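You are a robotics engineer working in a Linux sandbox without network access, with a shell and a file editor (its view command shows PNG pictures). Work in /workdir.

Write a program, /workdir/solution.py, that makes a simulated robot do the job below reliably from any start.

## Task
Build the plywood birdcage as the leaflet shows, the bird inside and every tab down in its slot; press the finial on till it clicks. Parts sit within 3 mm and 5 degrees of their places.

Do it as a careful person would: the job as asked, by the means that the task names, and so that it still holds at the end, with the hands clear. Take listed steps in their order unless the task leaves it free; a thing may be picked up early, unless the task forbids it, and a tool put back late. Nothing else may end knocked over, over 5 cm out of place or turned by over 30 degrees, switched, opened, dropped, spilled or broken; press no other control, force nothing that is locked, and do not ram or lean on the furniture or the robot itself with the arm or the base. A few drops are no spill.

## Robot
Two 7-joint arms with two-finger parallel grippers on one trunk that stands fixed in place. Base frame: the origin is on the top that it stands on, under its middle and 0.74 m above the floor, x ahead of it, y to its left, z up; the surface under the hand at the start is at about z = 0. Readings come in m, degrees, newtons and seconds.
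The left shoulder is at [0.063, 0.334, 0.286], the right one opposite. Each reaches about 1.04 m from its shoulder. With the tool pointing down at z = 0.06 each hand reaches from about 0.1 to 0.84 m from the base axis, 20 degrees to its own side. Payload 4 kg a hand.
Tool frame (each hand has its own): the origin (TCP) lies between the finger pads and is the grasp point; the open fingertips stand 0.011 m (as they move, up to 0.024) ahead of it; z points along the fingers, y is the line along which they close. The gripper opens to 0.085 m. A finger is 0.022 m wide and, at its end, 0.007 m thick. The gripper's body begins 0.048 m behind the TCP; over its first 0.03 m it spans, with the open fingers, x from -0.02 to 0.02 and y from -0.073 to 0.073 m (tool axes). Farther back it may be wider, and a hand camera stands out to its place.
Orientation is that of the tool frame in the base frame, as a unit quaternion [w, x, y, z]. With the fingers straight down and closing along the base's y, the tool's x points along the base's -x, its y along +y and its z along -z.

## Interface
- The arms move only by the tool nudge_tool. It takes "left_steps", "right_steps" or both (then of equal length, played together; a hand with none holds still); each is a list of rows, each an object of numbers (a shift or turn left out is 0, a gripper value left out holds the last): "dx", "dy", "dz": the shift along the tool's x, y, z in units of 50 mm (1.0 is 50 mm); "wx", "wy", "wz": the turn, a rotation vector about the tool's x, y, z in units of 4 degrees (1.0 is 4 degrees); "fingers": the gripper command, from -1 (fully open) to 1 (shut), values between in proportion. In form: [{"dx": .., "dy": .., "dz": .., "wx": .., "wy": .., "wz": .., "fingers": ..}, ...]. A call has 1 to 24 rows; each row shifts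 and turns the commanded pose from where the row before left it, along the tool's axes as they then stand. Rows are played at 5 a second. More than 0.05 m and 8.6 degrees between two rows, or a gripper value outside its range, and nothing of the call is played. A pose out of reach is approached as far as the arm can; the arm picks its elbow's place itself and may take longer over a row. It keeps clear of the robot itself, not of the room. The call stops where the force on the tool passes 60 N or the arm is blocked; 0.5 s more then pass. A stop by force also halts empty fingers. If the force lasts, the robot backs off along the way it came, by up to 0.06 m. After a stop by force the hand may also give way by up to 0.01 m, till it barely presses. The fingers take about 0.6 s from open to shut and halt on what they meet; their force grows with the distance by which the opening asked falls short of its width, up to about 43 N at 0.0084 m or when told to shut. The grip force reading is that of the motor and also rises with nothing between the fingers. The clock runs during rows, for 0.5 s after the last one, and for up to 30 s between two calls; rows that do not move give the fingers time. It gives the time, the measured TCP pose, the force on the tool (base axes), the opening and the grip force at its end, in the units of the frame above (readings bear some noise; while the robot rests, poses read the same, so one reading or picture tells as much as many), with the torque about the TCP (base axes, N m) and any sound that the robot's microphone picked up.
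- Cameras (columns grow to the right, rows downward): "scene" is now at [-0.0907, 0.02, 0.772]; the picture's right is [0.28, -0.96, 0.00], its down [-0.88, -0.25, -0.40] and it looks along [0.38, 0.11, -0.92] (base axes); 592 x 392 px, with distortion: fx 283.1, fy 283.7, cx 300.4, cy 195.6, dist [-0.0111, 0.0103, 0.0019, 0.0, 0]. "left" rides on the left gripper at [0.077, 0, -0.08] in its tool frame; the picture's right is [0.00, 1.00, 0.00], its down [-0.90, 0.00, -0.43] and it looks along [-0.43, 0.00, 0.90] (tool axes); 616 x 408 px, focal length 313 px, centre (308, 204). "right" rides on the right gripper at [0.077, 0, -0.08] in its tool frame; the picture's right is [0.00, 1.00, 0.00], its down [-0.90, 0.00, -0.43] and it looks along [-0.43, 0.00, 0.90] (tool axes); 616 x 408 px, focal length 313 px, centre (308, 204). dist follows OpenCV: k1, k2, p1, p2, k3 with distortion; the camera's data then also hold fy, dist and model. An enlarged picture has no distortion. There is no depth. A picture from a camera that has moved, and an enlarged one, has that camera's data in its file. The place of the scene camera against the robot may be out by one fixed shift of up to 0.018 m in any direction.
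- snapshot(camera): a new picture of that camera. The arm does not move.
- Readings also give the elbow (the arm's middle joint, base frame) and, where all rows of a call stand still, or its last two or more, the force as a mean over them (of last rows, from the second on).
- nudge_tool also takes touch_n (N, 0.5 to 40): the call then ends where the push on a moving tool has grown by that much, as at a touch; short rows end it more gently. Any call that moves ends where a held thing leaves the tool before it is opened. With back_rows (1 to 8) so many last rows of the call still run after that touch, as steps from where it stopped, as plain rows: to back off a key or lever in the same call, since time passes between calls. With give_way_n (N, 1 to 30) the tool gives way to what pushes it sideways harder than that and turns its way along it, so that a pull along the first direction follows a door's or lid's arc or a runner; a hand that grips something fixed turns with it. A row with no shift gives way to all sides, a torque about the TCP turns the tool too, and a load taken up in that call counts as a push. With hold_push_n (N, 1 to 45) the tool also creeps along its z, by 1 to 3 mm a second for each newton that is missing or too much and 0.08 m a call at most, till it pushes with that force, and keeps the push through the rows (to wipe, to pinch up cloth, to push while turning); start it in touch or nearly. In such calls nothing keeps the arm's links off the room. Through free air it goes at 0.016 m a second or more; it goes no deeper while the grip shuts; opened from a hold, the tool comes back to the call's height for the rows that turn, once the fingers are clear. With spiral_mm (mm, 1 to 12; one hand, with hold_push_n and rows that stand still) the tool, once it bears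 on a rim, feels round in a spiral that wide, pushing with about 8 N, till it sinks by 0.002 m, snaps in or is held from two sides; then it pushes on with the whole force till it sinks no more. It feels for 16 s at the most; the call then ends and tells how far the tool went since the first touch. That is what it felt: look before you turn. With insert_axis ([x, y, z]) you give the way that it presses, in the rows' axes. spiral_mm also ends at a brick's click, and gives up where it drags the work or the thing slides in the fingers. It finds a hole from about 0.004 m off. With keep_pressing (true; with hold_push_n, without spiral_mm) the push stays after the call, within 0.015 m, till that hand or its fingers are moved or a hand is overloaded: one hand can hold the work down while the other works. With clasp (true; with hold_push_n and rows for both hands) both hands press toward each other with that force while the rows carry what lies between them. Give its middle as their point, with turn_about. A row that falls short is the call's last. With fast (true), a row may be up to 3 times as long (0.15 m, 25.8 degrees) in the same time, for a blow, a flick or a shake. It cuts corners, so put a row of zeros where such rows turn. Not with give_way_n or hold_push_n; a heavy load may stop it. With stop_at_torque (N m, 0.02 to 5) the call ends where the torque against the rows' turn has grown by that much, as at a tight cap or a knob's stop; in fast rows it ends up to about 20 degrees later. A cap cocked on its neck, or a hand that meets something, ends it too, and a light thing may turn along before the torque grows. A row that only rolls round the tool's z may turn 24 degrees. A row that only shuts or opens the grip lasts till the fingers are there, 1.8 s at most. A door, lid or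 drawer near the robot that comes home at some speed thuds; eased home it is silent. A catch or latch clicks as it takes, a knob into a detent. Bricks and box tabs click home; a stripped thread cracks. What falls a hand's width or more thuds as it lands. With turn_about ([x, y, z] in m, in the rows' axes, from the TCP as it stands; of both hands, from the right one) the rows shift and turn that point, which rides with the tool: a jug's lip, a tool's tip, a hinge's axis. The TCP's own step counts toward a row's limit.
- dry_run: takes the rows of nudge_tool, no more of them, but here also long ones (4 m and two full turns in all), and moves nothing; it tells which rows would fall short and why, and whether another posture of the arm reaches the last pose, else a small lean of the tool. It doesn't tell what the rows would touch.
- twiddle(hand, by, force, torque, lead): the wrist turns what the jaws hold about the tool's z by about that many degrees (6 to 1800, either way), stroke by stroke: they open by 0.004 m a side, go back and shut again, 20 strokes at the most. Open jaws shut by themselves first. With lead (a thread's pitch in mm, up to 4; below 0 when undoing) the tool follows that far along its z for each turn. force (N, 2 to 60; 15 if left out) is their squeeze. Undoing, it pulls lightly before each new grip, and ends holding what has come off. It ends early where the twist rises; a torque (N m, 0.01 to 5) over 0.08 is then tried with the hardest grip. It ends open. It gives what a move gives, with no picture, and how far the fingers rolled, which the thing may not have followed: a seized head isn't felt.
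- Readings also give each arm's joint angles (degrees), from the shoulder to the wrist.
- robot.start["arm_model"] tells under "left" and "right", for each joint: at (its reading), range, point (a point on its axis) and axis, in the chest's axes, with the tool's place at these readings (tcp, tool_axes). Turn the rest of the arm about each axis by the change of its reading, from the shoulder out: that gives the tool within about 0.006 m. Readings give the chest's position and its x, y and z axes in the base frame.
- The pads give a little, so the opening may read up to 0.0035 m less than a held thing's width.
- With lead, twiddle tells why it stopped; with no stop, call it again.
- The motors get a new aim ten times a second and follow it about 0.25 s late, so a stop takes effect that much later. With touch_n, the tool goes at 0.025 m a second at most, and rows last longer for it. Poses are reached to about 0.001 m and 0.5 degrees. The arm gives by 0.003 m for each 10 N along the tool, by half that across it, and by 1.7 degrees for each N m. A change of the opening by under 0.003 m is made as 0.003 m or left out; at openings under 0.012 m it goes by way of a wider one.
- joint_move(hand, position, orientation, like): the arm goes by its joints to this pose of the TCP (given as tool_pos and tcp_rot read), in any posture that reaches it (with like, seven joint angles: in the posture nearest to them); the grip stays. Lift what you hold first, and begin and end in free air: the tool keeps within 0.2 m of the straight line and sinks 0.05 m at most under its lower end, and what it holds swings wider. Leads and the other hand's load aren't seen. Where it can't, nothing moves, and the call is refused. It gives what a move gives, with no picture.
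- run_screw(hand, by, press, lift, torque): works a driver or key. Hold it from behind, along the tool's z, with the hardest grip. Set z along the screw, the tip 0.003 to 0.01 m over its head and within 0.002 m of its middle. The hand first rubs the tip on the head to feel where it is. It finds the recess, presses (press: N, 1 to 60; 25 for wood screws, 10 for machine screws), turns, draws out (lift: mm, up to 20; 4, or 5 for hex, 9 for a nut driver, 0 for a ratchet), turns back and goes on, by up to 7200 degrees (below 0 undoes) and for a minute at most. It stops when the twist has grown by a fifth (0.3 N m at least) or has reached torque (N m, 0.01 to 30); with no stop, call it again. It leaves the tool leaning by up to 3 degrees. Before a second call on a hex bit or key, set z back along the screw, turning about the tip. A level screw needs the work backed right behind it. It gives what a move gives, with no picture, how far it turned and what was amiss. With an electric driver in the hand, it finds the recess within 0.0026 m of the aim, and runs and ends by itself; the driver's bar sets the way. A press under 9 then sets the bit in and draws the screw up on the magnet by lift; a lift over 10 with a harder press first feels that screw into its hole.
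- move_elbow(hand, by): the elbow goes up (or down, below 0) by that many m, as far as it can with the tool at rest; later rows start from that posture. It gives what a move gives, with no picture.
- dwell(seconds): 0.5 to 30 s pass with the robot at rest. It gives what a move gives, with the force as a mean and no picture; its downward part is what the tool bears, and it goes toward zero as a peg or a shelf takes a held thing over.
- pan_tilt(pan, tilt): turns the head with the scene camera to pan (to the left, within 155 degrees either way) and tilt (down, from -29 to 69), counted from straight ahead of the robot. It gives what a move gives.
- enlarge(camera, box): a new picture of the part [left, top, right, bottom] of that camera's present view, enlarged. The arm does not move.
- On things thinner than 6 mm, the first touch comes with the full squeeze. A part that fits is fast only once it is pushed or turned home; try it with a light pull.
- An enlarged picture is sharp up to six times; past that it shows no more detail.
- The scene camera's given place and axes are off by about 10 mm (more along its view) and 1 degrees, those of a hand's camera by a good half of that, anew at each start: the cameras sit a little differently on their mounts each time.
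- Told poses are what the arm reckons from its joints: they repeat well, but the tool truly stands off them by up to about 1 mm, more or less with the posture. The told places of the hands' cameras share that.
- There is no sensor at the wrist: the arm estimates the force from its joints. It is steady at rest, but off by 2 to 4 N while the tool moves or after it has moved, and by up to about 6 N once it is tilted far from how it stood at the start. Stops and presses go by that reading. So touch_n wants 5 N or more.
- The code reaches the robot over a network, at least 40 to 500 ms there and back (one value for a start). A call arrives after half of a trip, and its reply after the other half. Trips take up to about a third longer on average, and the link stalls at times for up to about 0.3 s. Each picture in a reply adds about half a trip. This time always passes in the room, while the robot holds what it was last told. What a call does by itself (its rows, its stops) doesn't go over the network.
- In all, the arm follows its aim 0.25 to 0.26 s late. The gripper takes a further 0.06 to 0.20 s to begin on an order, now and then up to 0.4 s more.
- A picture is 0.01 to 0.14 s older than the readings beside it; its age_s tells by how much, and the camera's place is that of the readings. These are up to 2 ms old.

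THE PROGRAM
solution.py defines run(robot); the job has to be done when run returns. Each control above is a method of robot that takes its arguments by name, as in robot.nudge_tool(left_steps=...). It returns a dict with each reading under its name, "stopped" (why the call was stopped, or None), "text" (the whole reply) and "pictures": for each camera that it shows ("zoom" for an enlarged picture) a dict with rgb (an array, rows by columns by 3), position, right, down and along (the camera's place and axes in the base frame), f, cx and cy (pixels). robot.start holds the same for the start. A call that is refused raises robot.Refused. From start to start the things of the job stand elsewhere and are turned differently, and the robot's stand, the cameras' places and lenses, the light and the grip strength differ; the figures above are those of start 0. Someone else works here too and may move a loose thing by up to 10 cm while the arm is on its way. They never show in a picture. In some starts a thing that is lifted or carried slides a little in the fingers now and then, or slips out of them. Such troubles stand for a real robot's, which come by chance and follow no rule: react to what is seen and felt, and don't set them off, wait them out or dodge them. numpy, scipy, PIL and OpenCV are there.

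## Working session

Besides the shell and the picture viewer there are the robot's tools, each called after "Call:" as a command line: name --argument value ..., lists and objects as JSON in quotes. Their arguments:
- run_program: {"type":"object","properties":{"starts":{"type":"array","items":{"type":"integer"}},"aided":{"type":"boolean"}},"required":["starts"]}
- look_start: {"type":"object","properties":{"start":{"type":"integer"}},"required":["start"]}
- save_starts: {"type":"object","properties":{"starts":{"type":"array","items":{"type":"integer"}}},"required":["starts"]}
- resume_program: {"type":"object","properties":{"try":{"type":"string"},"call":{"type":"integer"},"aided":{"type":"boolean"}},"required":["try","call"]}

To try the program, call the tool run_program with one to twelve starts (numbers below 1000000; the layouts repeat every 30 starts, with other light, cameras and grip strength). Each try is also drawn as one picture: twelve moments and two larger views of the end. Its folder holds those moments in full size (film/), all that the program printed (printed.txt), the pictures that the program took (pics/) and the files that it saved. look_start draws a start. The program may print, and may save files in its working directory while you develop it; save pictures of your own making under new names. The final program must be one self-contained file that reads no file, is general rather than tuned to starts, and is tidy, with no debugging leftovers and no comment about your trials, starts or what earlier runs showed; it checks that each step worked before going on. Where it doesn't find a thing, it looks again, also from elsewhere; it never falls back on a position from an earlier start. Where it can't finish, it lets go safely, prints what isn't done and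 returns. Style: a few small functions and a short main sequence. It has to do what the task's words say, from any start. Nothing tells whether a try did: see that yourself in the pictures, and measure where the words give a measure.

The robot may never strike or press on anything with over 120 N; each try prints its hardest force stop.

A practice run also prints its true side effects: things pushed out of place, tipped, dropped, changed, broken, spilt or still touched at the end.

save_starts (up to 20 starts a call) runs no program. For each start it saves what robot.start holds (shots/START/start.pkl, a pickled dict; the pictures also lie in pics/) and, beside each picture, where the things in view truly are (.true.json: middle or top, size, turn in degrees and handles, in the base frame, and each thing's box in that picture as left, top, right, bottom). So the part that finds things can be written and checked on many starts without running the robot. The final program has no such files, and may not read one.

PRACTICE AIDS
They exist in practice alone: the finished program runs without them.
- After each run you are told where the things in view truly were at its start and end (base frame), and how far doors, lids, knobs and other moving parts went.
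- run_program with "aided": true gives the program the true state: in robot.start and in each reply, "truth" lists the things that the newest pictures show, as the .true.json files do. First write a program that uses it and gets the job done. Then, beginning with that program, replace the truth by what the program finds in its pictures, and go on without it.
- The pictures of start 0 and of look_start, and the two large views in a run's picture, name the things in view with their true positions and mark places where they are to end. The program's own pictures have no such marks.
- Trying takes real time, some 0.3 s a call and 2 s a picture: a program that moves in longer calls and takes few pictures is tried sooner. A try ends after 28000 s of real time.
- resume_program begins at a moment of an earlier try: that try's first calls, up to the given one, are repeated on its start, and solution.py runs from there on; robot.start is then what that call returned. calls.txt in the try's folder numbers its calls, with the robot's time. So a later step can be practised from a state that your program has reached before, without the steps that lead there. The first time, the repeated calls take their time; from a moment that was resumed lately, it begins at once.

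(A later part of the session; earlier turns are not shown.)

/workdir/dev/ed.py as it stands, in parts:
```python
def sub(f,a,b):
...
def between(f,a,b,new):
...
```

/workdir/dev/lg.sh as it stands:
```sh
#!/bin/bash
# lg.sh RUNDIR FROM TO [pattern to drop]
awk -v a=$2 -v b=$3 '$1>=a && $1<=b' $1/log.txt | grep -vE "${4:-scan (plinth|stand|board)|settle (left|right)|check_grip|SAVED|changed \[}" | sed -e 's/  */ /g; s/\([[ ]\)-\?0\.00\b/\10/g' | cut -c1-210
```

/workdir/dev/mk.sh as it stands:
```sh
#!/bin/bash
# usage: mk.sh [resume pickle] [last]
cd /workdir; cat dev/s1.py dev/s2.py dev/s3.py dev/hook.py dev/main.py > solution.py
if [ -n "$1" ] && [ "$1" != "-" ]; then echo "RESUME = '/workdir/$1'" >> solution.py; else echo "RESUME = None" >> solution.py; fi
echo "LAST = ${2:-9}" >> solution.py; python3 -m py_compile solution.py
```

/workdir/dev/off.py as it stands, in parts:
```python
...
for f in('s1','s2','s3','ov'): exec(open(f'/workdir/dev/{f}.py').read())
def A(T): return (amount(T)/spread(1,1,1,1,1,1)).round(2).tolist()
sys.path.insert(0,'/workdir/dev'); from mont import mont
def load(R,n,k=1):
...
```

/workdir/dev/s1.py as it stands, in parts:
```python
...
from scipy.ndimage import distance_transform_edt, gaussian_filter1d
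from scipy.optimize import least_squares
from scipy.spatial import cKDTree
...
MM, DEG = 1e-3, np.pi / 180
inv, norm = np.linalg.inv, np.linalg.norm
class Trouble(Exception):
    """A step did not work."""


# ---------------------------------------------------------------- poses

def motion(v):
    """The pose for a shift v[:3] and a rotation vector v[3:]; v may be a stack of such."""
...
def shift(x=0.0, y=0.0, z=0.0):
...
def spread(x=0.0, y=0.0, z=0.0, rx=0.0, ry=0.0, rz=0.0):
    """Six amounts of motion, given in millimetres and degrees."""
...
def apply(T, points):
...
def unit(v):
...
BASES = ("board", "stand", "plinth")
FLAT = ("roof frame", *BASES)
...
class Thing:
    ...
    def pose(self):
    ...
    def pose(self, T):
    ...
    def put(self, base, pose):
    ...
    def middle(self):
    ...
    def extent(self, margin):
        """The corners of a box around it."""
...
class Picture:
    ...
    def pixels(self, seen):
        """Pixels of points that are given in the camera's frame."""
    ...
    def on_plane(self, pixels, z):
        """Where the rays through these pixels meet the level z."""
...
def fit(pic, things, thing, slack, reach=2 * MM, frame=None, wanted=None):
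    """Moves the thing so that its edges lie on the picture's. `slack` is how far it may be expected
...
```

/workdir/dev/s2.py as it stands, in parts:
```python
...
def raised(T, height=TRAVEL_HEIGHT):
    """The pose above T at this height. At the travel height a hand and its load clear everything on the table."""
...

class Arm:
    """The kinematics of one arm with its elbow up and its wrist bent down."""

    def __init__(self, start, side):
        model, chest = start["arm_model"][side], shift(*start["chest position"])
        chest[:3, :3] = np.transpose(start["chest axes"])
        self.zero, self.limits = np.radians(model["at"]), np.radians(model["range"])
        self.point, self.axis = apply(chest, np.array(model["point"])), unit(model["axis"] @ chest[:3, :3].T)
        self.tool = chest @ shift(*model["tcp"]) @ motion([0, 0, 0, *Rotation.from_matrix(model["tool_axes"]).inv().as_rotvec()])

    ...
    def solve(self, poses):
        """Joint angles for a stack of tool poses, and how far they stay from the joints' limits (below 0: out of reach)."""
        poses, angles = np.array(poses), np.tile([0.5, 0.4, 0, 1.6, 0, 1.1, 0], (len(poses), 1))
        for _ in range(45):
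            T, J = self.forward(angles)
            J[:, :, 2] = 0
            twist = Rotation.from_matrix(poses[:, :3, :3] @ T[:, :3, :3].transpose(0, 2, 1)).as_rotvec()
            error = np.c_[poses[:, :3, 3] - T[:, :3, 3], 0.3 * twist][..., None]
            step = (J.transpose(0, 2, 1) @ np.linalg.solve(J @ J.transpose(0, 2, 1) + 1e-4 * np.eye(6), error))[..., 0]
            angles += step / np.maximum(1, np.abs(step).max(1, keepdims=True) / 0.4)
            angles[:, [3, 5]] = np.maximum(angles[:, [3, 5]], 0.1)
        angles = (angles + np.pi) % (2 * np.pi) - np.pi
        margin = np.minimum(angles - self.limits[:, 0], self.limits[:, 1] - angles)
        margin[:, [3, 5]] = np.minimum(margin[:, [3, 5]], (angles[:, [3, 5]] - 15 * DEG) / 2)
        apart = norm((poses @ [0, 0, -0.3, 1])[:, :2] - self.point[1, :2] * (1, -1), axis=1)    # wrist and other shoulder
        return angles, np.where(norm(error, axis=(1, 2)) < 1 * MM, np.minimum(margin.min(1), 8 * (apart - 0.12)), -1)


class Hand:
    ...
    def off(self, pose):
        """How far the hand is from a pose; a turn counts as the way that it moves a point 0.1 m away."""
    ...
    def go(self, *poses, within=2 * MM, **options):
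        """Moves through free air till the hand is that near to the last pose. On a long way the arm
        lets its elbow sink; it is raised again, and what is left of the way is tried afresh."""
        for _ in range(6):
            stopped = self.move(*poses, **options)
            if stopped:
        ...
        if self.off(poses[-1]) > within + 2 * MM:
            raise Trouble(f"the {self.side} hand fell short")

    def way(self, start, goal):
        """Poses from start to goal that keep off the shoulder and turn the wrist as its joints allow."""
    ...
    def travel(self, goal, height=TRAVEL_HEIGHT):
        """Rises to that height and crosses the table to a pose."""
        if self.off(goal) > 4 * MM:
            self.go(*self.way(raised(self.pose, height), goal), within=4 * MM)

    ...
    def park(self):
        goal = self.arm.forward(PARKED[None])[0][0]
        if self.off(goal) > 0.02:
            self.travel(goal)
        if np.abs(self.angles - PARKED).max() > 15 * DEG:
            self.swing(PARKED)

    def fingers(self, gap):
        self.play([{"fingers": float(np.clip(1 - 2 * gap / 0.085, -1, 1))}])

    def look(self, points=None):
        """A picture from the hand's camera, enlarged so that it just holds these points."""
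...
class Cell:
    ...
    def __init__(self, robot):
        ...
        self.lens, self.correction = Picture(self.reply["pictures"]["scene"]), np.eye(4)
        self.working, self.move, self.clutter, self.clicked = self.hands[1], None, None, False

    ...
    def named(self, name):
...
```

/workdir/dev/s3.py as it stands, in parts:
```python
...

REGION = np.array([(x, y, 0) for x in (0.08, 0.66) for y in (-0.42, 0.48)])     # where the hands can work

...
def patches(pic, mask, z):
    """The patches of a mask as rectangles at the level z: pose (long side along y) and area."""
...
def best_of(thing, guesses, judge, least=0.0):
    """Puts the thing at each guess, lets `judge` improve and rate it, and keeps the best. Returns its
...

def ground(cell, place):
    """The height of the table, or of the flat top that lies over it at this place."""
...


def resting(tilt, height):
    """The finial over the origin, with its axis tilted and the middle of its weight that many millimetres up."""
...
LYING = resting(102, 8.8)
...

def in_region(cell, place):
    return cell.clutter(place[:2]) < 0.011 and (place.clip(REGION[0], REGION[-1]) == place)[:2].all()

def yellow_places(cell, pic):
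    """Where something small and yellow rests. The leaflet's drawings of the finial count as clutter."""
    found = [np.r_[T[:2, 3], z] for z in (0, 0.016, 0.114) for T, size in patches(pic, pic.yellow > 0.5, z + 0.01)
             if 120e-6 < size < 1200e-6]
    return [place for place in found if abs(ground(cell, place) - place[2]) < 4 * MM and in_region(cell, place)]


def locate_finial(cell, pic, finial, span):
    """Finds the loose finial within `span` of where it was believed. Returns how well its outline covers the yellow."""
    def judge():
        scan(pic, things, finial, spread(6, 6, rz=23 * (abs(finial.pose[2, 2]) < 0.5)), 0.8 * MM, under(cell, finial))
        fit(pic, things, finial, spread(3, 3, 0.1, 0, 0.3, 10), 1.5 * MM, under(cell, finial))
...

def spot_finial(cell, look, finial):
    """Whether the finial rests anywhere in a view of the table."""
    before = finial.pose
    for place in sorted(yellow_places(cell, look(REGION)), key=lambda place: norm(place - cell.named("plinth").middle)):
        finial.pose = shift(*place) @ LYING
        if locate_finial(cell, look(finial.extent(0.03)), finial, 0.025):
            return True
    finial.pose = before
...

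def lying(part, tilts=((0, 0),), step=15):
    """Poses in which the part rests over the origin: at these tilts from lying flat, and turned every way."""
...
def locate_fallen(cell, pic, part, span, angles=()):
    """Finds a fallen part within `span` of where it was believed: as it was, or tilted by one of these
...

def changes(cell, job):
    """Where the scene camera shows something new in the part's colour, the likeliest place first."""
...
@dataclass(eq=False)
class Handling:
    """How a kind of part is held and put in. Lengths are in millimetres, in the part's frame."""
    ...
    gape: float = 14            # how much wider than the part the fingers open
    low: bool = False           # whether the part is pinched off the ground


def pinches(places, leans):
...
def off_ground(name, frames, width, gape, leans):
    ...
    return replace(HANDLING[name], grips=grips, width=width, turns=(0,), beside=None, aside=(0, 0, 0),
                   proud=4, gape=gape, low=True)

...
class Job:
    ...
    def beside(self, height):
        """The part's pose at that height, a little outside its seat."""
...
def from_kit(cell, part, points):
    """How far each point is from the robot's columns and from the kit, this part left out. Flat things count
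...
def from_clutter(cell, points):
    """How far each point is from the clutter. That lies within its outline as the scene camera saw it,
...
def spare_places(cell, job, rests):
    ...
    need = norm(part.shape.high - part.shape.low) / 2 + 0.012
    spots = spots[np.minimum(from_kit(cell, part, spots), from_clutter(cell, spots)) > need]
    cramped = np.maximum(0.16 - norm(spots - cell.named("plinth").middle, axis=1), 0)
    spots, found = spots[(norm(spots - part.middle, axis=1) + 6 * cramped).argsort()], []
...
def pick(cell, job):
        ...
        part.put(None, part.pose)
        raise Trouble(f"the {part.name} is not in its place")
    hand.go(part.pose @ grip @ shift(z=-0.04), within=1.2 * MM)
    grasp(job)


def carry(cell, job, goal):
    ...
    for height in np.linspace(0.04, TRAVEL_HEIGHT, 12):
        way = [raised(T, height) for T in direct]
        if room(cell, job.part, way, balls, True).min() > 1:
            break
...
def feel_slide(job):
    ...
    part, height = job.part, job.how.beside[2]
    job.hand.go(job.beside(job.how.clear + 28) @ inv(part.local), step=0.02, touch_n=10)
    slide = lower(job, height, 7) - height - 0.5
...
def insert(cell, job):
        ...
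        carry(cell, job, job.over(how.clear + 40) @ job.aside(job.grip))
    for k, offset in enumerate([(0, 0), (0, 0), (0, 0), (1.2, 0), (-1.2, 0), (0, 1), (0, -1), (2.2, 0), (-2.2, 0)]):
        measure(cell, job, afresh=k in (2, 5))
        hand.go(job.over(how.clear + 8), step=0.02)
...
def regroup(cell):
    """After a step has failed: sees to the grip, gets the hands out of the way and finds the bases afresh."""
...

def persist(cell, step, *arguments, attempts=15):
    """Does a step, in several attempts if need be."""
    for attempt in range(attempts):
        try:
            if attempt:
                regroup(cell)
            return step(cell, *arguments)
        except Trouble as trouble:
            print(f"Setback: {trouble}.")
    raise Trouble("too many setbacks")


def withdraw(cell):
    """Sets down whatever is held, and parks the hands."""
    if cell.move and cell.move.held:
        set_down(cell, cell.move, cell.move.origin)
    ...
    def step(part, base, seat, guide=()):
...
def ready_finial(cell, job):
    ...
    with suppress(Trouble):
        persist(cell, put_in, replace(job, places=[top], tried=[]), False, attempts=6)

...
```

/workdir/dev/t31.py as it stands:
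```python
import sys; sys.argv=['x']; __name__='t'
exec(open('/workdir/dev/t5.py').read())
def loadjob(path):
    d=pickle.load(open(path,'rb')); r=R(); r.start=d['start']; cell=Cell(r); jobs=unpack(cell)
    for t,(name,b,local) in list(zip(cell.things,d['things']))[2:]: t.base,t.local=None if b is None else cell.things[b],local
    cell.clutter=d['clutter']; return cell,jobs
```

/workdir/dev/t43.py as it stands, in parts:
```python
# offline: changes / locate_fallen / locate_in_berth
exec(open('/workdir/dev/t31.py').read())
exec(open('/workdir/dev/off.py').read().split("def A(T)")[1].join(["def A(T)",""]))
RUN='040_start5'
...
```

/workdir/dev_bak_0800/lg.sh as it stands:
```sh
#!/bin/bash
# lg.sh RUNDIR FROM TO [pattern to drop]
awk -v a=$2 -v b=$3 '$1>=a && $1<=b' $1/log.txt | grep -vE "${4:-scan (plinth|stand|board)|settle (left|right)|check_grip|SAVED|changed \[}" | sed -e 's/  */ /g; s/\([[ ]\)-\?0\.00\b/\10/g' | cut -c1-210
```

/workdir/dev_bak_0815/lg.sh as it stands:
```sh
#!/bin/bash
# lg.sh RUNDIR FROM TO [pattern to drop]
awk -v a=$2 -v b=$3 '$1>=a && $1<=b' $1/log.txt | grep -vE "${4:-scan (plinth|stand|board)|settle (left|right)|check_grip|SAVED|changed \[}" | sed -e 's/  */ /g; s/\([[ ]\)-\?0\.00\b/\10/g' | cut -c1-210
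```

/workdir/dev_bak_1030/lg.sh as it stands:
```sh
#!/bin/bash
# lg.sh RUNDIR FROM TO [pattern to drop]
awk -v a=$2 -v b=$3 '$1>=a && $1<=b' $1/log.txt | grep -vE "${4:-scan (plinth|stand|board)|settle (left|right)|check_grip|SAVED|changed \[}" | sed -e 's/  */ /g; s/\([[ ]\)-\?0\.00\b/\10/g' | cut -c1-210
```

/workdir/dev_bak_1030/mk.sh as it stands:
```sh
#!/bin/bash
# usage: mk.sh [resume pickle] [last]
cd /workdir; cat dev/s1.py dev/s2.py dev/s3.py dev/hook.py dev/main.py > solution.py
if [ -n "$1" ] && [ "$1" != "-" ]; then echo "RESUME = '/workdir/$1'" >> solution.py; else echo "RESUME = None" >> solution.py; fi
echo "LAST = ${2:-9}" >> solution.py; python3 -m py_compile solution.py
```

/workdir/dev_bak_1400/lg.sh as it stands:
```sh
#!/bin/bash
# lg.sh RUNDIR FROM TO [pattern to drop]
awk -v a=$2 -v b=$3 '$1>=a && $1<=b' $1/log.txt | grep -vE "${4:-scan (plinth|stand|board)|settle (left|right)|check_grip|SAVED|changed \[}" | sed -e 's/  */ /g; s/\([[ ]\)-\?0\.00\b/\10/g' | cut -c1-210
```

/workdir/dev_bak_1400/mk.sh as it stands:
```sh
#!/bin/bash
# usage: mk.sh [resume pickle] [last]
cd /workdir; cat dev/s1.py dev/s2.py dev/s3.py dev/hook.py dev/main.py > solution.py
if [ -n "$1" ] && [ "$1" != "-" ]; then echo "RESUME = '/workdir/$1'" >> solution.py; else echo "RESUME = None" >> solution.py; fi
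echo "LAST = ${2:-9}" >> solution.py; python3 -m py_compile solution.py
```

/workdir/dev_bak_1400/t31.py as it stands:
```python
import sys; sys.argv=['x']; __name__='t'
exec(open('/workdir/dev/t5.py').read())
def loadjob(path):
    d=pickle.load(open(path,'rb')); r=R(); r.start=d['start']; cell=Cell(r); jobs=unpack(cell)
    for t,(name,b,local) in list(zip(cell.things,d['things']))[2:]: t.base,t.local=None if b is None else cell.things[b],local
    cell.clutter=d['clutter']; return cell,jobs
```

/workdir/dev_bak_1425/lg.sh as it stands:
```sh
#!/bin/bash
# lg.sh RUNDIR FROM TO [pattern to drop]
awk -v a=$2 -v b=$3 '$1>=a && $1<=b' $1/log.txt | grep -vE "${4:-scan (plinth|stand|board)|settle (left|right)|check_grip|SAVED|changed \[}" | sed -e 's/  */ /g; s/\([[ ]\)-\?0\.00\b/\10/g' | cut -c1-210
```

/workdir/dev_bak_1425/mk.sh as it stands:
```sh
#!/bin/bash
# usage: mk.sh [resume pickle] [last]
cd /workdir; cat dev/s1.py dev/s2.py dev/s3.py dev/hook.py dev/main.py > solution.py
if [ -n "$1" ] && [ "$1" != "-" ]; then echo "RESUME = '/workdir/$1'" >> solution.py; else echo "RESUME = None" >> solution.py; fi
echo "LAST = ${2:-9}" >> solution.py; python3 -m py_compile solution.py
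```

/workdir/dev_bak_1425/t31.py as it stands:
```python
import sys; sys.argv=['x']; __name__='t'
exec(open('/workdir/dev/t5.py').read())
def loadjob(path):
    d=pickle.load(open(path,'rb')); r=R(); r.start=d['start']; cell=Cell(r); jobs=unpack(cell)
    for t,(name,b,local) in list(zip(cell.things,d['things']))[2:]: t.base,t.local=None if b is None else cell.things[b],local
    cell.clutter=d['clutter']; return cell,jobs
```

View /tmp/m.png

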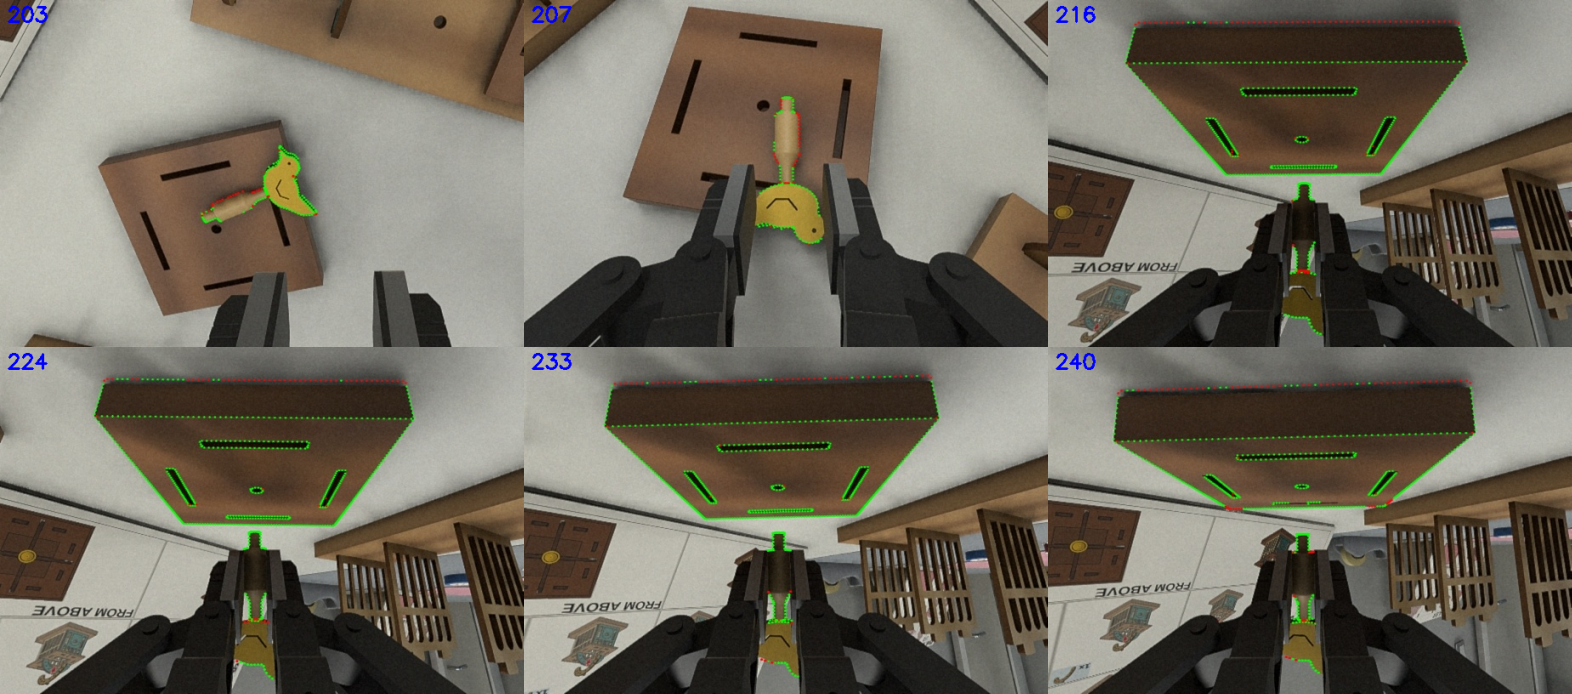

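```bash
cd /workdir; F='^[0-9]+ [0-9]+ (scan|fit) |best (board|stand|plinth)|NONE|settle|carry|measure_|lower'; for s in 4 9 16 24; do echo "=== $s"; for n in $(grep "left the tool" runs/043_start$s/log.txt | awk '{print $1}'); do bash dev/lg.sh runs/043_start$s $((n-6)) $((n+45)) | grep -vE "$F" | cut -c1-150 | grep -E "left the tool|plan|changes|best|sits_right|TROUBLE|regrip" | head -9; done; done; grep -c regrip runs/043_start*/log.txt; grep -h "lower " runs/043_start*/log.txt | wc -l
```

```text
=== 4
362 858 best slotted arch [0.84] moved 0.2 [422.30 -140.27 15.14 -0.10 0.21 -83.58]
368 868 ! nudge_tool stopped in row 4 (left hand): the held thing left the tool; the commanded pose is now the measured one [[-0.3, -1.3, -2.1]] []
368 868 TROUBLE a part slipped out of the left hand
368 868 TROUBLE a part slipped out of the left hand
374 878 plan job slotted arch left k1 seat [355.63 59.90 114.00 0.01 0 -49.25] on roof frame calls 0
381 898 best slotted arch [0.85] moved 0.2 [422.61 -138.91 15.21 0.04 -0.25 -83.80]
408 942 sits_right TrueTRUE slotted arch-est [0.27 -0.52 -0.66] yaw -50.0 tilt 0 calls 2
411 951 plan job spiked arch left k2 seat [356.72 60.51 114.21 0 -0.02 -139.63] on roof frame calls 0
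=== 9
308 675 best slotted arch [0.87] moved 0.1 [311.96 -175.53 14.67 -0.05 -0.30 -83.74]
313 682 ! nudge_tool stopped in row 4 (left hand): the held thing left the tool; the commanded pose is now the measured one [[0.3, -1.1, 0.1]] []
313 682 TROUBLE a part slipped out of the left hand
313 682 TROUBLE a part slipped out of the left hand
321 697 plan job slotted arch left k0 seat [238.62 21.43 113.66 0.01 -0.03 129.12] on roof frame calls 0
328 714 best slotted arch [0.87] moved 0.4 [311.54 -175.66 14.75 0.11 0.39 -83.96]
346 744 sits_right TrueTRUE slotted arch-est [-0.35 0.44 -0.98] yaw 129.0 tilt 0 calls 2
350 753 plan job spiked arch left k0 seat [239.35 20.56 114.53 0 0.01 -140.83] on roof frame calls 0
357 767 best spiked arch [0.95] moved 0.2 [371.11 -168.52 14.94 0.24 0.02 -83.68]
=== 16
140 347 best door [0.90] moved 0.1 [321.00 204.11 18.13 0.05 0.19 -67.85]
146 356 ! nudge_tool stopped in row 5 (left hand): the held thing left the tool; the commanded pose is now the measured one [[-0.5, 0.9, -0.2]] []
146 356 TROUBLE a part slipped out of the left hand
154 369 changes [[0.23, 0.21], [0.2, 0.25], [0.18, 0.2], [0.26, 0.25], [0.23, 0.16], [0.28, 0.2]] TRUE door-est [-97.11 62.73 -218.34] yaw -143.0 tilt
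156 377 best door [0.94 0.94 0.94 0.94] moved 37.5 [247.38 193.78 1.96 -89.00 -0.25 36.22]
158 390 best door [0.91] moved 1.6 [247.68 193.87 3.53 -90.53 1.03 36.57]
158 390 plan lay0 door right k10 seat [252.00 190.00 2.00 -90.00 0 90.00] on None calls 0
165 420 best door [0.98] moved 1.2 [247.30 194.57 2.70 -89.82 0.11 36.62]
184 466 changes [[0.21, 0.19], [0.26, 0.18], [0.16, 0.18], [0.21, 0.14], [0.24, 0.23], [0.18, 0.23]] TRUE door-est [-1.00 1.00 0] yaw -90.0 tilt 90
=== 24
 69 158 best finial [0.93 0.93] moved 0.5 [350.93 -96.58 11.06 180.00 77.97 114.26]
 75 168 ! nudge_tool heard: thud | stopped in row 13 (right hand): the held thing left the tool; the commanded pose is now the measured one [[-1.2, 0.
 75 168 TROUBLE a part slipped out of the right hand
 83 187 best finial [] moved 0.0 [321.36 -94.53 260.94 -125.02 48.32 -166.99]
 86 192 best finial [0.85 0.85 0.59 0.58] moved 13.2 [380.79 -143.83 25.08 180.00 78.02 -117.09]
 88 198 best finial [0.93 0.93 0.65 0.62] moved 1.0 [381.26 -144.75 25.08 180.00 77.93 -113.92]
 94 242 best finial [0.93 0.93 0.65 0.62] moved 0.6 [381.86 -144.65 25.09 -180.00 77.94 -113.89]
100 287 best finial [0.93 0.93 0.64 0.62] moved 0.4 [381.54 -144.84 25.08 180.00 77.94 -113.78]
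106 331 best finial [0.93 0.93 0.64 0.62] moved 0.2 [381.47 -144.64 25.08 180.00 77.94 -114.09]
154 477 best door [1.00] moved 0.1 [228.56 182.27 18.65 -0.09 -0.02 -93.79]
160 485 ! nudge_tool stopped in row 4 (right hand): the held thing left the tool; the commanded pose is now the measured one [[0.6, 2.2, 0.9]] []
160 485 TROUBLE a part slipped out of the right hand
167 498 plan job door right k0 seat [317.23 -12.66 17.78 0 0 -67.73] on plinth calls 0
174 517 best door [0.97] moved 0.4 [228.53 181.85 18.84 -0.06 0.05 -93.77]
192 546 sits_right TrueTRUE door-est [0.22 0.39 -0.08] yaw -68.0 tilt 0 calls 2
196 558 plan job side right k0 seat [371.57 -35.35 18.09 -0.02 0.04 -157.76] on plinth calls 0
203 574 best side [0.99] moved 0.2 [288.10 178.10 18.83 -0.05 -0.10 -93.83]
runs/043_start12/log.txt:2
runs/043_start13/log.txt:0
runs/043_start15/log.txt:0
runs/043_start16/log.txt:2
runs/043_start19/log.txt:1
runs/043_start23/log.txt:0
runs/043_start24/log.txt:0
runs/043_start29/log.txt:0
runs/043_start4/log.txt:2
runs/043_start5/log.txt:0
runs/043_start8/log.txt:0
runs/043_start9/log.txt:0
239
```

```bash
cd /workdir; for s in 4 12 16 19; do echo "=== $s"; for n in $(grep "regrip" runs/043_start$s/log.txt | awk '{print $1}'); do bash dev/lg.sh runs/043_start$s $((n-8)) $((n+24)) | grep -E "regrip|lower|measure_|fit (door|side|slotted|spiked)|sits_right|gap" | sed -e 's/J \[[^]]*\]//; s/->.*//; s/{.*//' | cut -c1-150 | head -12; echo; done; done 2>&1 | head -84
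```

```text
=== 4
237 595 = gap 0.004 inhand [0.78 0 -0.25 0 0.17 0]  TRUE side-est [-0.01 -0.50 -1.00] yaw -65.0 tilt 0 calls 3
243 618 lower 7 [6.31 -6.29 23.57 0.15 0.02 0.01] [-0.7, -3.1, -0.1] TRUE side-est [0.13 0.22 -10.89] yaw 41.0 tilt 0 calls 1
243 618 regrip side
246 620 fit side 0.92 [0.06 0.15 0.04 0.30 -0.06 0.27] 
249 626 = gap 0.004 inhand [-0.15 0 -0.15 0 -0.16 0]  TRUE side-est [0.41 -0.78 -18.81] yaw 41.0 tilt 1 calls 3
251 628 lower 7 [5.89 -6.35 31.80 -0.06 0.03 0.21] [0.7, -2.2, 1.8] TRUE side-est [-0.49 -0.58 -19.11] yaw 41.0 tilt 1 calls 1
253 630 fit side 0.69 [0 0.34 0 0.03 0 0.19] 
253 630 measure_plate inhand [-7.65 0.32 16.55 0.05 -0.16 -0.19]  TRUE side-est [0.03 -0.71 -0.72] yaw 41.0 tilt 0 
257 636 lower 7 [-0.13 -0.08 0.42 -0.01 0.11 -0.13] [-1.6, -1.7, 0.9] TRUE side-est [-0.27 -0.51 -0.92] yaw 41.0 tilt 0 calls 1
261 640 fit side 0.96 [0.07 -0.31 1.08 0.26 -0.09 -0.08] 
261 640 sits_right TrueTRUE side-est [0.27 -1.20 -0.28] yaw 41.0 tilt 0 calls 2

303 740 = gap 0.004 inhand [-0.43 0 -0.71 0 -0.10 0]  TRUE side-est [0.54 0.27 -21.35] yaw -65.0 tilt 0 calls 3
308 752 lower 7 [6.12 6.00 34.57 0.11 0.11 -0.08] [0.5, -1.4, 1.1] TRUE side-est [-0.39 -0.16 -21.25] yaw -49.0 tilt 0 calls 1
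308 752 regrip side
311 755 fit side 0.85 [-0.03 -0.15 0.03 0.03 -0.06 0.71] 
314 760 = gap 0.004 inhand [0.31 0 0.54 0 0.16 0]  TRUE side-est [-0.29 0.11 0.02] yaw -49.0 tilt 0 calls 3
316 765 lower 7 [5.70 5.40 12.90 -0.09 0.01 -0.06] [0.8, -1.9, -0.3] TRUE side-est [0.28 -0.26 0.42] yaw -49.0 tilt 0 calls 1
318 766 fit side 0.64 [0 -0.03 0 0.06 0 0.04] 
318 766 measure_plate inhand [0.18 0.11 -0.06 0.05 0.16 -0.06]  TRUE side-est [-0.29 -0.36 -0.68] yaw -49.0 tilt 0 
322 773 lower 7 [0.10 0.53 0.27 -0.01 0.08 0.03] [-0.3, -2.6, -0.6] TRUE side-est [-0.27 -0.02 -0.08] yaw -49.0 tilt 0 calls 1
326 777 fit side 0.94 [-0.01 0.26 0.15 0.04 0.05 0] 
326 777 sits_right TrueTRUE side-est [-0.17 0.52 -0.39] yaw -49.0 tilt 0 calls 2

=== 12
276 692 = gap 0.004 inhand [-0.20 0 0.13 0 0.06 0]  TRUE side-est [-0.53 -1.22 -1.30] yaw -113.0 tilt 0 calls 3
281 709 lower 7 [5.88 -6.43 24.95 0.03 0.18 -0.35] [-3.3, 1.2, 2.9] TRUE side-est [-0.79 -0.40 -12.40] yaw 133.0 tilt 1 calls 1
281 709 regrip side
284 712 fit side 0.88 [-1.70 -1.34 0.07 -0.41 -0.04 4.03] 
287 718 = gap 0.004 inhand [0.23 0 -0.66 0 -0.04 0]  TRUE side-est [-0.68 0.68 -0.15] yaw 133.0 tilt 0 calls 3
289 723 lower 7 [5.88 -6.29 13.10 -0.16 0 -0.12] [-3.0, -0.1, 1.6] TRUE side-est [-0.68 -0.12 -0.55] yaw 133.0 tilt 0 calls 1
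291 724 fit side 0.60 [0 0.24 0 -0.03 0 -0.08] 
291 724 measure_plate inhand [0.31 0.28 -1.05 0.02 -0.04 0.08]  TRUE side-est [-1.09 0.26 -1.05] yaw 133.0 tilt 0 
295 732 lower 7 [0.20 -0.13 0.58 -0.11 0.05 0.06] [-3.1, 1.5, 2.9] TRUE side-est [-0.96 0.64 -0.95] yaw 133.0 tilt 0 calls 1
299 737 fit side 0.94 [0.15 -0.42 0.45 -0.08 -0.10 -0.25] 
299 737 sits_right TrueTRUE side-est [-0.58 0.27 -0.28] yaw 133.0 tilt 0 calls 2

369 898 = gap 0.004 inhand [0.73 0 0.01 0 0.05 0]  TRUE spiked arch-est [-0.82 -1.41 -0.70] yaw -94.0 tilt 0 calls 3
373 913 lower 7 [-1.06 42.39 10.30 0.05 0.77 -0.13] [-1.9, 0.4, 1.9] TRUE spiked arch-est [-0.81 -1.15 -4.34] yaw -137.0 tilt 1 calls 1
373 913 regrip spiked arch
376 916 fit spiked arch 0.84 [0.14 0.54 0.11 1.25 0.03 -0.45] 
379 922 = gap 0.004 inhand [-0.43 0 0.06 0 0.11 0]  TRUE spiked arch-est [-0.09 -0.71 0.52] yaw -137.0 tilt 0 calls 3
381 928 lower 7 [0.21 42.23 5.00 -0.04 0 -0.13] [-2.5, -0.2, 1.7] TRUE spiked arch-est [-1.05 -0.59 -0.04] yaw -137.0 tilt 0 calls 1
383 930 fit spiked arch 0.63 [0 0.05 0 -0.03 0 -0.19] 
383 930 measure_plate inhand [-0.43 0.01 -0.45 0.03 0.11 0.19]  TRUE spiked arch-est [-0.16 -0.72 -3.61] yaw -136.0 tilt 3 
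387 937 lower 7 [-0.52 0.34 1.89 0.14 0.54 -0.15] [-4.7, 0.8, 0.0] TRUE spiked arch-est [-0.38 -0.42 -2.31] yaw -137.0 tilt 0 calls 1
391 941 fit spiked arch 0.89 [-0.01 -0.19 0.08 -0.22 0.14 0.02] 
391 941 sits_right TrueTRUE spiked arch-est [0.77 -0.40 -0.49] yaw -137.0 tilt 0 calls 2

=== 16
222 564 = gap 0.0039 inhand [0.76 0 0.42 0 0.28 0]  TRUE door-est [-0.30 -0.53 -0.29] yaw 79.0 tilt 0 calls 3
226 576 lower 7 [5.48 -6.05 16.44 0.08 -0.03 -0.06] [-0.3, -0.1, 0.7] TRUE door-est [-0.42 -1.26 -3.69] yaw 79.0 tilt 0 calls 1
226 576 regrip door
229 579 fit door 0.78 [-0.18 -0.32 0.05 -0.17 -0.04 -0.07] 
232 584 = gap 0.0039 inhand [-0.16 0 0.15 0 -0.28 0]  TRUE door-est [-0.11 -1.13 -0.34] yaw 79.0 tilt 0 calls 3
234 589 lower 7 [5.61 -5.49 12.50 0.26 0 0.05] [-2.0, -1.2, 2.7] TRUE door-est [0.19 -1.03 0.26] yaw 79.0 tilt 0 calls 1
236 590 fit door 0.76 [0 -0.10 0 -0.09 0 0.05] 
236 590 measure_plate inhand [-0.36 0.03 -0.83 0.08 -0.28 -0.07]  TRUE door-est [0.72 0.12 0.15] yaw 79.0 tilt 0 
239 595 lower 7 [0.26 -0.41 1.68 0.09 0.07 0.17] [-1.8, -2.7, 2.6] TRUE door-est [-0.22 -1.00 -0.84] yaw 80.0 tilt 0 calls 1
243 599 fit door 0.98 [0.05 0.04 -0.08 0.08 0.04 -0.33] 
243 599 sits_right TrueTRUE door-est [0.20 -1.56 0.21] yaw 80.0 tilt 0 calls 2

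283 689 = gap 0.0039 inhand [-0.30 0 -0.25 0 0.04 0]  TRUE side-est [-0.11 -0.32 -0.35] yaw -67.0 tilt 0 calls 3
289 713 lower 7 [6.30 6.28 22.95 0.19 -0.19 0.06] [0.9, 0.7, -0.3] TRUE side-est [-2.75 0.09 -9.44] yaw -10.0 tilt 2 calls 1
289 713 regrip side
292 715 fit side 0.94 [-0.07 0.60 0.11 0.35 0.03 0.05] 
295 720 = gap 0.0039 inhand [-0.28 0 -0.09 0 -0.09 0]  TRUE side-est [0.19 -0.24 0.01] yaw -11.0 tilt 0 calls 3
297 724 lower 7 [5.77 5.68 12.70 -0.18 0 0.09] [1.4, -1.7, 1.0] TRUE side-est [-0.31 0.34 -0.19] yaw -10.0 tilt 0 calls 1
299 726 fit side 0.90 [0 -0.03 0 0.04 0 -0.05] 
299 726 measure_plate inhand [-0.12 -0.09 -0.87 -0.05 -0.09 0.04]  TRUE side-est [0.06 -0.55 -1.29] yaw -10.0 tilt 0 
302 731 lower 7 [0.27 0.01 0.79 -0.14 0.01 -0.18] [1.4, 0.0, -0.4] TRUE side-est [0.40 -0.01 -0.99] yaw -10.0 tilt 0 calls 1
306 735 fit side 0.94 [0.27 0.05 -0.06 0.05 -0.07 0.07] 
306 735 sits_right TrueTRUE side-est [0.39 0.36 -1.01] yaw -10.0 tilt 0 calls 2

=== 19
222 524 fit side 0.73 [0 -0.08 0 -0.06 0 -0.01] 
222 524 measure_plate inhand [-0.20 0.19 0.71 -0.19 -0.13 0.02]  TRUE side-est [1.81 0.25 -1.11] yaw 18.0 tilt 0 
226 529 lower 7 [-0.49 0.44 11.56 0.08 -0.13 0.14] [-1.1, -1.7, 0.6] TRUE side-est [1.31 -0.03 -0.32] yaw 18.0 tilt 0 calls 1
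227 531 lower 12 [-0.82 0.55 11.47 -0.01 0 0.15] [-0.4, -1.3, -0.3] TRUE side-est [1.59 -0.13 -0.22] yaw 18.0 tilt 0 calls 1
230 537 lower 7 [6.46 -5.52 13.06 -0.03 -0.11 0.15] [-1.0, -1.7, 0.8] TRUE side-est [1.90 -0.54 -0.82] yaw 18.0 tilt 0 calls 1
230 537 regrip side
233 540 fit side 0.95 [-0.08 0.45 0 0.40 -0.11 0.22] 
236 545 = gap 0.0041 inhand [-0.18 0 -0.13 0 -0.31 0]  TRUE side-est [-0.01 0.36 -1.05] yaw 18.0 tilt 0 calls 3
```

```bash
cd /workdir; python3 - <<'EOF'
exec(open('/workdir/dev/ed.py').read())
sub('s1.py','''    """A step did not work."""
''','''    """A step did not work."""


class FellShort(Trouble):
    """An arm could not follow its way."""
''')
sub('s1.py','from scipy.optimize import least_squares','from scipy.optimize import least_squares, linprog')
sub('s2.py','''class Arm:
''','''def righted(T, share):
    """The tool's pose with this share of its lean taken out."""
    down = -T[2, :3]
    return T @ motion([0, 0, 0, *share * np.arccos(np.clip(down[2], -1, 1)) * unit(np.cross((0, 0, 1), down))])


class Arm:
''')
between('s2.py','''        apart = norm((poses''','''class Hand''','''        wrist, shoulder = (poses @ [0, 0, -0.3, 1])[:, :2], self.point[1, :2]
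        x, y = np.linspace(np.tile(shoulder, (len(poses), 1)), wrist, 17).T
        from_mast, from_other = np.hypot(x.clip(0), y).min(1) - 0.05, norm(wrist - shoulder * (1, -1), axis=1) - 0.12
        margin = np.c_[margin, 8 * from_mast, 8 * from_other].min(1)
        return angles, np.where(norm(error, axis=(1, 2)) < 1 * MM, margin, -1)

    def eased(self, way):
        """The way with the tool leaning less wherever the wrist would have to bend too far."""
        choices = np.array([[righted(T, share) for share in np.linspace(0, 1, 5)] for T in way[1:-1]])
        angles, margin = self.solve(np.vstack(choices))
        easy = ((angles[:, 5] < self.limits[5, 1] - 14 * DEG) & (margin > -1)).reshape(-1, 5)
        return [way[0], *(poses[k] for poses, k in zip(choices, easy.argmax(1))), way[-1]]


''')
sub('s2.py','''raise Trouble(f"the {self.side} hand fell short")''','''raise FellShort(f"the {self.side} hand fell short")''')
sub('s2.py','''self.go(*self.way(raised(self.pose, height), goal), within=4 * MM)''','''self.go(*self.arm.eased(self.way(raised(self.pose, height), goal)), within=4 * MM)''')
sub('s2.py','''        if self.off(goal) > 0.02:
            self.travel(goal)
''','''        try:
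            if self.off(goal) > 0.02:
                self.travel(goal)
        except FellShort:
            if self.pose[2, 3] < 0.2:       # too low to go on by the joints
                raise
''')
sub('s2.py','''self.working, self.move, self.clutter, self.clicked = self.hands[1], None, None, False''','''self.working, self.move, self.clutter, self.clicked, self.upset = self.hands[1], None, None, False, False''')
sub('s3.py','''        way = [raised(T, height) for T in direct]
''','''        way = hand.arm.eased([raised(T, height) for T in direct])
''')
sub('s3.py','for x in (0.08, 0.66) for y in (-0.42, 0.48)]','for x in (0, 0.68) for y in (-0.46, 0.52)]')
between('s3.py','def ground(cell','def resting','''def ground(cell, places):
    """The height of the table, or of the flat top that lies over it, at each place."""
    tops = [thing for thing in map(cell.named, FLAT) if thing.base is not None or thing.name in BASES]
    return np.max([(np.abs(apply(inv(top.pose), places)) < top.shape.high)[..., :2].all(-1) * apply(top.pose, top.shape.high)[2]
                   for top in tops], 0).clip(0)


''')
between('s3.py','def in_region','def locate_finial','''def yellow_places(cell, pic):
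    """Where something small and yellow rests, other than the bird. The leaflet's drawings of the finial count as clutter."""
    bird, found = pic.pixels(apply(inv(pic.pose) @ cell.named("bird").pose, np.array([(0, 0, 0.047)]))), []
    for z in (0, 0.016, 0.114):
        found += [np.r_[T[:2, 3], z] for T, size in patches(pic, pic.yellow > 0.5, z + 0.01)
                  if 120e-6 < size < 1200e-6 and norm(pic.on_plane(bird, z + 0.01)[0, :2] - T[:2, 3]) > 0.012]
    return [place for place in found if abs(ground(cell, place) - place[2]) < 4 * MM
            and cell.clutter(place[:2]) < 0.011 and (place.clip(REGION[0], REGION[-1]) == place)[:2].all()]


''')
between('s3.py','def spot_finial','def lying','''def spot_finial(cell, look, finial):
    """Whether the finial rests anywhere in a view of the table."""
    guesses = [shift(*place) @ LYING for place in yellow_places(cell, look(REGION))]
    return best_of(finial, guesses, lambda: locate_finial(cell, look(finial.extent(0.03)), finial, 0.025)) > 0


''')
sub('s3.py','''def changes(cell, job):''','''def bed_down(cell, pic, part):
    """One view tells depth poorly: lets a fallen part sink and tip to rest, if the ground is that near, and fits it again."""
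    points, frame = apply(part.pose, part.shape.point), shift(*part.middle)
    gaps, (x, y, _) = points[:, 2] - ground(cell, points), (points - part.middle).T
    gaps, limits = np.where(gaps < -6 * MM, points[:, 2], gaps), spread(z=6, rx=7, ry=7)[2:5]
    rest = linprog([1, 0, 0], np.c_[-np.ones(len(x)), -y, x], gaps, bounds=np.c_[-limits, limits])
    if rest.success and (np.abs(rest.x) < 0.99 * limits).all():
        part.pose = frame @ motion([0, 0, *rest.x, 0]) @ inv(frame) @ part.pose
        fit(pic, [cell.working.tool, part], part, spread(3, 3, 0.05, 0.1, 0.1, 2), 4 * MM, shift(*part.middle))


def changes(cell, job):''')
sub('s3.py','''        raise Trouble(f"the {part.name} is not in its place")
''','''        raise Trouble(f"the {part.name} is not in its place")
    if part.base is None and part.name != "finial":
        bed_down(cell, pic, part)
''')
sub('s3.py','''    spots = spots[np.minimum(from_kit(cell, part, spots), from_clutter(cell, spots)) > need]
''','''    spots = spots[(np.minimum(from_kit(cell, part, spots), from_clutter(cell, spots)) > need) & (spots[:, 0] > 0.15)]
''')
sub('s3.py','job.beside(job.how.clear + 28)','job.beside(job.how.clear + 33)')
sub('s3.py','''    for k, offset in enumerate([(0, 0), (0, 0), (0, 0), (1.2, 0), (-1.2, 0), (0, 1), (0, -1), (2.2, 0), (-2.2, 0)]):
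''','''    for k, offset in enumerate(job.how.offsets):
''')
sub('s3.py','''    low: bool = False           # whether the part is pinched off the ground
''','''    low: bool = False           # whether the part is pinched off the ground
    offsets: tuple = ((0, 0), (0, 0), (0, 0), (1.2, 0), (-1.2, 0), (0, 1), (0, -1), (2.2, 0), (-2.2, 0))    # of each try
''')
sub('s3.py','''                   proud=4, gape=gape, low=True)''','''                   proud=4, gape=gape, low=True, offsets=[(0, y) for y in (0, 0, 1.2, -1.2, 2.4, -2.4)])''')
between('s3.py','def persist(cell','def withdraw','''def persist(cell, step, *arguments, attempts=15):
    """Does a step, in several attempts if need be."""
    for _ in range(attempts):
        try:
            if cell.upset:
                regroup(cell)
            cell.upset = False
            return step(cell, *arguments)
        except Trouble as trouble:
            cell.upset = True
            print(f"Setback: {trouble}.")
    raise Trouble("too many setbacks")


''')
sub('s3.py','False, attempts=6)','False, attempts=4)')
sub('main.py','''    withdraw(cell)''','''    with suppress(Trouble): persist(cell, withdraw, attempts=3)''')
EOF
cat > dev/t44.py <<'EOF'
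exec(open('/workdir/dev/t31.py').read())
exec(open('/workdir/dev/off.py').read().split("def A(T)")[1].join(["def A(T)",""]))
def into(cell,T):
    for t,u in zip(cell.things[2:],T[2:]): t.base=None if u.base is None else cell.things[T.index(u.base)]; t.local=u.local
def E(T): return np.r_[T[:3,3]*1000,Rotation.from_matrix(T[:3,:3]).as_euler('xyz',degrees=True)].round(1).tolist()
for RUN,full,n,k in (('043_start5',197,207,0),('043_start5',289,299,0),('043_start16',153,165,1)):
    cell,jobs=loadjob(f'runs/{RUN}/job{k}.pkl')
    pic,T,th=load(RUN,full,1); into(cell,T)
    pic,T,th=load(RUN,n,1); cell.working.tool.pose=T[0].pose; cell.working.tool.shape=T[0].shape; part=jobs[k].part; part.put(None,th.pose)
    r=locate_fallen(cell,pic,part,6*MM); a=E(part.pose),part.middle.round(4); t0=time.time(); bed_down(cell,pic,part); print(RUN,n,r,*a,'->',E(part.pose),part.middle.round(4),time.time()-t0)
EOF
python3 dev/t44.py; bash dev/lg.sh runs/043_start5 212 212;  bash dev/lg.sh runs/043_start5 299 306 | grep -E "gap|best"; bash dev/lg.sh runs/043_start16 165 172 | grep -E "gap|best"
```

```text
043_start5 207 0.6916666666666667 [307.7, 50.3, 28.0, 89.8, 2.0, -38.0] [0.2911 0.0309 0.0282] -> [308.9, 50.6, 25.8, 95.6, -1.1, -38.8] [0.2921 0.0315 0.0233] 0.04697370529174805
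043_start5 299 0.6577181208053692 [335.7, 87.5, 36.4, 122.6, -5.3, 130.6] [0.3519 0.1016 0.0226] -> [335.1, 86.1, 33.4, 119.0, -9.5, 130.1] [0.3516 0.1012 0.021 ] 0.049112796783447266
043_start16 165 0.9948051948051948 [247.3, 194.6, 2.7, -89.8, 0.1, 36.6] [0.2223 0.2283 0.0029] -> [247.2, 194.7, 2.1, -89.9, 0.0, 36.6] [0.2221 0.2284 0.0021] 0.053613901138305664
212 522 = gap 0.0119 inhand [4.55 0 -3.73 0 0.15 0] J [92, 51, 23, 99, 20, 62, -137] TRUE bird-est [0.27 0.98 -4.01] yaw -40.0 tilt 93 calls 4
212 522 insert bird
299 705 best bird [0.66] moved 1.1 [335.70 87.50 36.40 122.58 -5.32 130.60]
304 713 = gap 0.0115 inhand [-0.13 0 0.82 0 -0.09 0] J [7, 44, -15, 104, -19, 56, 131] TRUE bird-est [0 0.68 -1.70] yaw 132.0 tilt 122 calls 4
165 420 best door [0.98] moved 1.2 [247.30 194.57 2.70 -89.82 0.11 36.62]
```

```bash
cd /workdir; cat > dev/t45.py <<'EOF'
exec(open('/workdir/dev/t31.py').read())
def P(v): return shift(*np.array(v[:3])*MM)@motion([0,0,0,*Rotation.from_euler('xyz',v[3:],degrees=True).as_rotvec()])
cell,jobs=loadjob('runs/043_start19/job0.pkl')
h=cell.hands[0]; h.pose=P([354.70,-242.00,52.40,179.71,-54.78,-31.74]); h.angles=np.radians([72,56,-10,106,120,50,-155])
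for l in open('runs/043_start19/log.txt'):
    if 'carry at' in l and int(l.split()[0])>114: goal=P([float(x) for x in l.split('[')[1].split(']')[0].split()]); break
way=[raised(T) for T in h.way(h.pose,goal)]; t0=time.time(); e=h.arm.eased(way); print(time.time()-t0)
for a,b,T,U in zip(h.arm.solve(way)[0],h.arm.solve(e)[0],way,e): print(np.degrees(a).round().astype(int),np.degrees(b).round().astype(int),round(np.degrees(np.arccos(-T[2,2]))),round(np.degrees(np.arccos(-U[2,2]))))
print(np.degrees(cell.hands[1].arm.solve([P([70.9,149.2,237.5,179.68,-67,.49])])[1]))
EOF
python3 dev/t45.py; (FIN=0 python3 dev/t41.py $(seq 0 14) > /tmp/q1.txt 2>&1 &) ; FIN=0 python3 dev/t41.py $(seq 15 29) > /tmp/q2.txt 2>&1; sleep 4; diff <(cat /tmp/p1.txt /tmp/p2.txt | cut -d'|' -f1) <(cat /tmp/q1.txt /tmp/q2.txt | cut -d'|' -f1)
```

```text
0.05474734306335449
[  79   28    0  100   80   38 -110] [  79   28    0  100   80   38 -110] 55 55
[  81   30    0   97   73   45 -108] [  81   30    0   97   73   45 -108] 54 54
[  82   32    0   92   68   52 -107] [  82   32    0   92   68   52 -107] 53 53
[  83   34    0   88   62   58 -105] [  83   34    0   88   62   58 -105] 52 52
[  83   36    0   83   57   64 -104] [  83   36    0   83   57   64 -104] 51 51
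[  82   38    0   77   53   70 -103] [  82   38    0   77   53   70 -103] 49 49
[  81   40    0   72   49   76 -102] [  81   40    0   72   49   76 -102] 47 47
[  80   42    0   66   45   81 -102] [  80   42    0   66   45   81 -102] 44 44
[  78   44    0   61   41   86 -101] [  78   44    0   61   41   86 -101] 42 42
[  76   46    0   57   37   91 -101] [  76   46    0   57   37   91 -101] 39 39
[  74   47    0   53   33   95 -102] [  74   47    0   53   33   95 -102] 36 36
[  71   48    0   49   29   98 -102] [  71   48    0   49   29   98 -102] 33 33
[  68   48    0   47   25  100 -104] [  68   48    0   47   25  100 -104] 29 29
[  66   48    0   46   20  102 -105] [  66   48    0   46   20  102 -105] 26 26
[  62   48    0   46   16  102 -106] [  62   48    0   46   16  102 -106] 22 22
[  59   46    0   47   11  101 -108] [  59   46    0   47   11  101 -108] 19 19
[  56   45    0   50    6   99 -109] [  56   45    0   50    6   99 -109] 15 15
[  53   42    0   54    2   96 -110] [  53   42    0   54    2   96 -110] 13 13
[  49   40    0   58   -3   93 -110] [  49   40    0   58   -3   93 -110] 11 11
[  45   37    0   63   -7   88 -109] [  45   37    0   63   -7   88 -109] 12 12
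[  42   34    0   69  -12   84 -107] [  42   34    0   69  -12   84 -107] 14 14
[  38   31    0   75  -17   79 -105] [  38   31    0   75  -17   79 -105] 17 17
[  34   29    0   81  -23   74 -102] [  34   29    0   81  -23   74 -102] 22 22
[ 30  26   0  87 -28  69 -97] [ 30  26   0  87 -28  69 -97] 26 26
[ 27  23   0  94 -35  64 -91] [ 27  23   0  94 -35  64 -91] 31 31
[ 23  21   0 100 -42  60 -84] [ 23  21   0 100 -42  60 -84] 36 36
[ 19  19   0 107 -51  57 -76] [ 19  19   0 107 -51  57 -76] 42 42
[ 15  17   0 113 -60  54 -66] [ 15  17   0 113 -60  54 -66] 47 47
[-21.84837514]
```

```bash
cd /workdir; sed -i 's/^way=\[raised/goal[2,3]=.048\nway=[raised/' dev/t45.py; python3 dev/t45.py | awk 'NR%2==0' | head -20
```

```text
[  79   28    0  100   80   38 -110] [  79   28    0  100   80   38 -110] 55 55
[ 82  32   0  90  63  52 -98] [ 82  32   0  90  63  52 -98] 51 51
[ 82  38   0  77  52  67 -89] [ 82  38   0  77  52  67 -89] 47 47
[ 80  44   0  63  44  81 -83] [ 80  44   0  63  44  81 -83] 43 43
[ 77  50   0  48  37  96 -78] [ 77  50   0  48  37  96 -78] 39 39
[ 73  57   0  32  31 110 -74] [ 66  47   0  44  16  97 -73] 36 18
[ 68  67   0   8  27 128 -70] [ 63  49   0  40  12 102 -76] 33 17
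[ 62  84   0   6  28 155 -62] [ 57  43   0  51   4  93 -79] 31 8
[ 56  20   0  88   2  44 -85] [ 55  42   0  53   1  93 -83] 31 8
[ 50  18   0  97   4  32 -92] [ 52  40   0  57  -2  91 -88] 31 8
[ 44  59   0  25 -16 124 -92] [ 47  44   0  51  -8 100 -90] 32 16
[ 38  51   0  43 -23 112 -92] [ 40  45   0  51 -17 103 -91] 34 26
[ 32  44   0  59 -29 100 -89] [ 32  44   0  59 -29 100 -89] 37 37
[ 26  37   0  73 -35  88 -85] [ 26  37   0  73 -35  88 -85] 39 39
[ 22  30   0  88 -42  77 -79] [ 22  30   0  88 -42  77 -79] 42 42
[ 18  23   0 101 -50  66 -73] [ 18  23   0 101 -50  66 -73] 45 45
[ 15  17   0 113 -60  54 -66] [ 15  17   0 113 -60  54 -66] 47 47
```

```bash
cd /workdir; dev/mk.sh - 9; cp -r dev dev_bak_1545; (FIN=1 nohup python3 dev/t41.py $(seq 0 29) > /tmp/fin.txt 2>&1 &)
```

```text
(no output)
```

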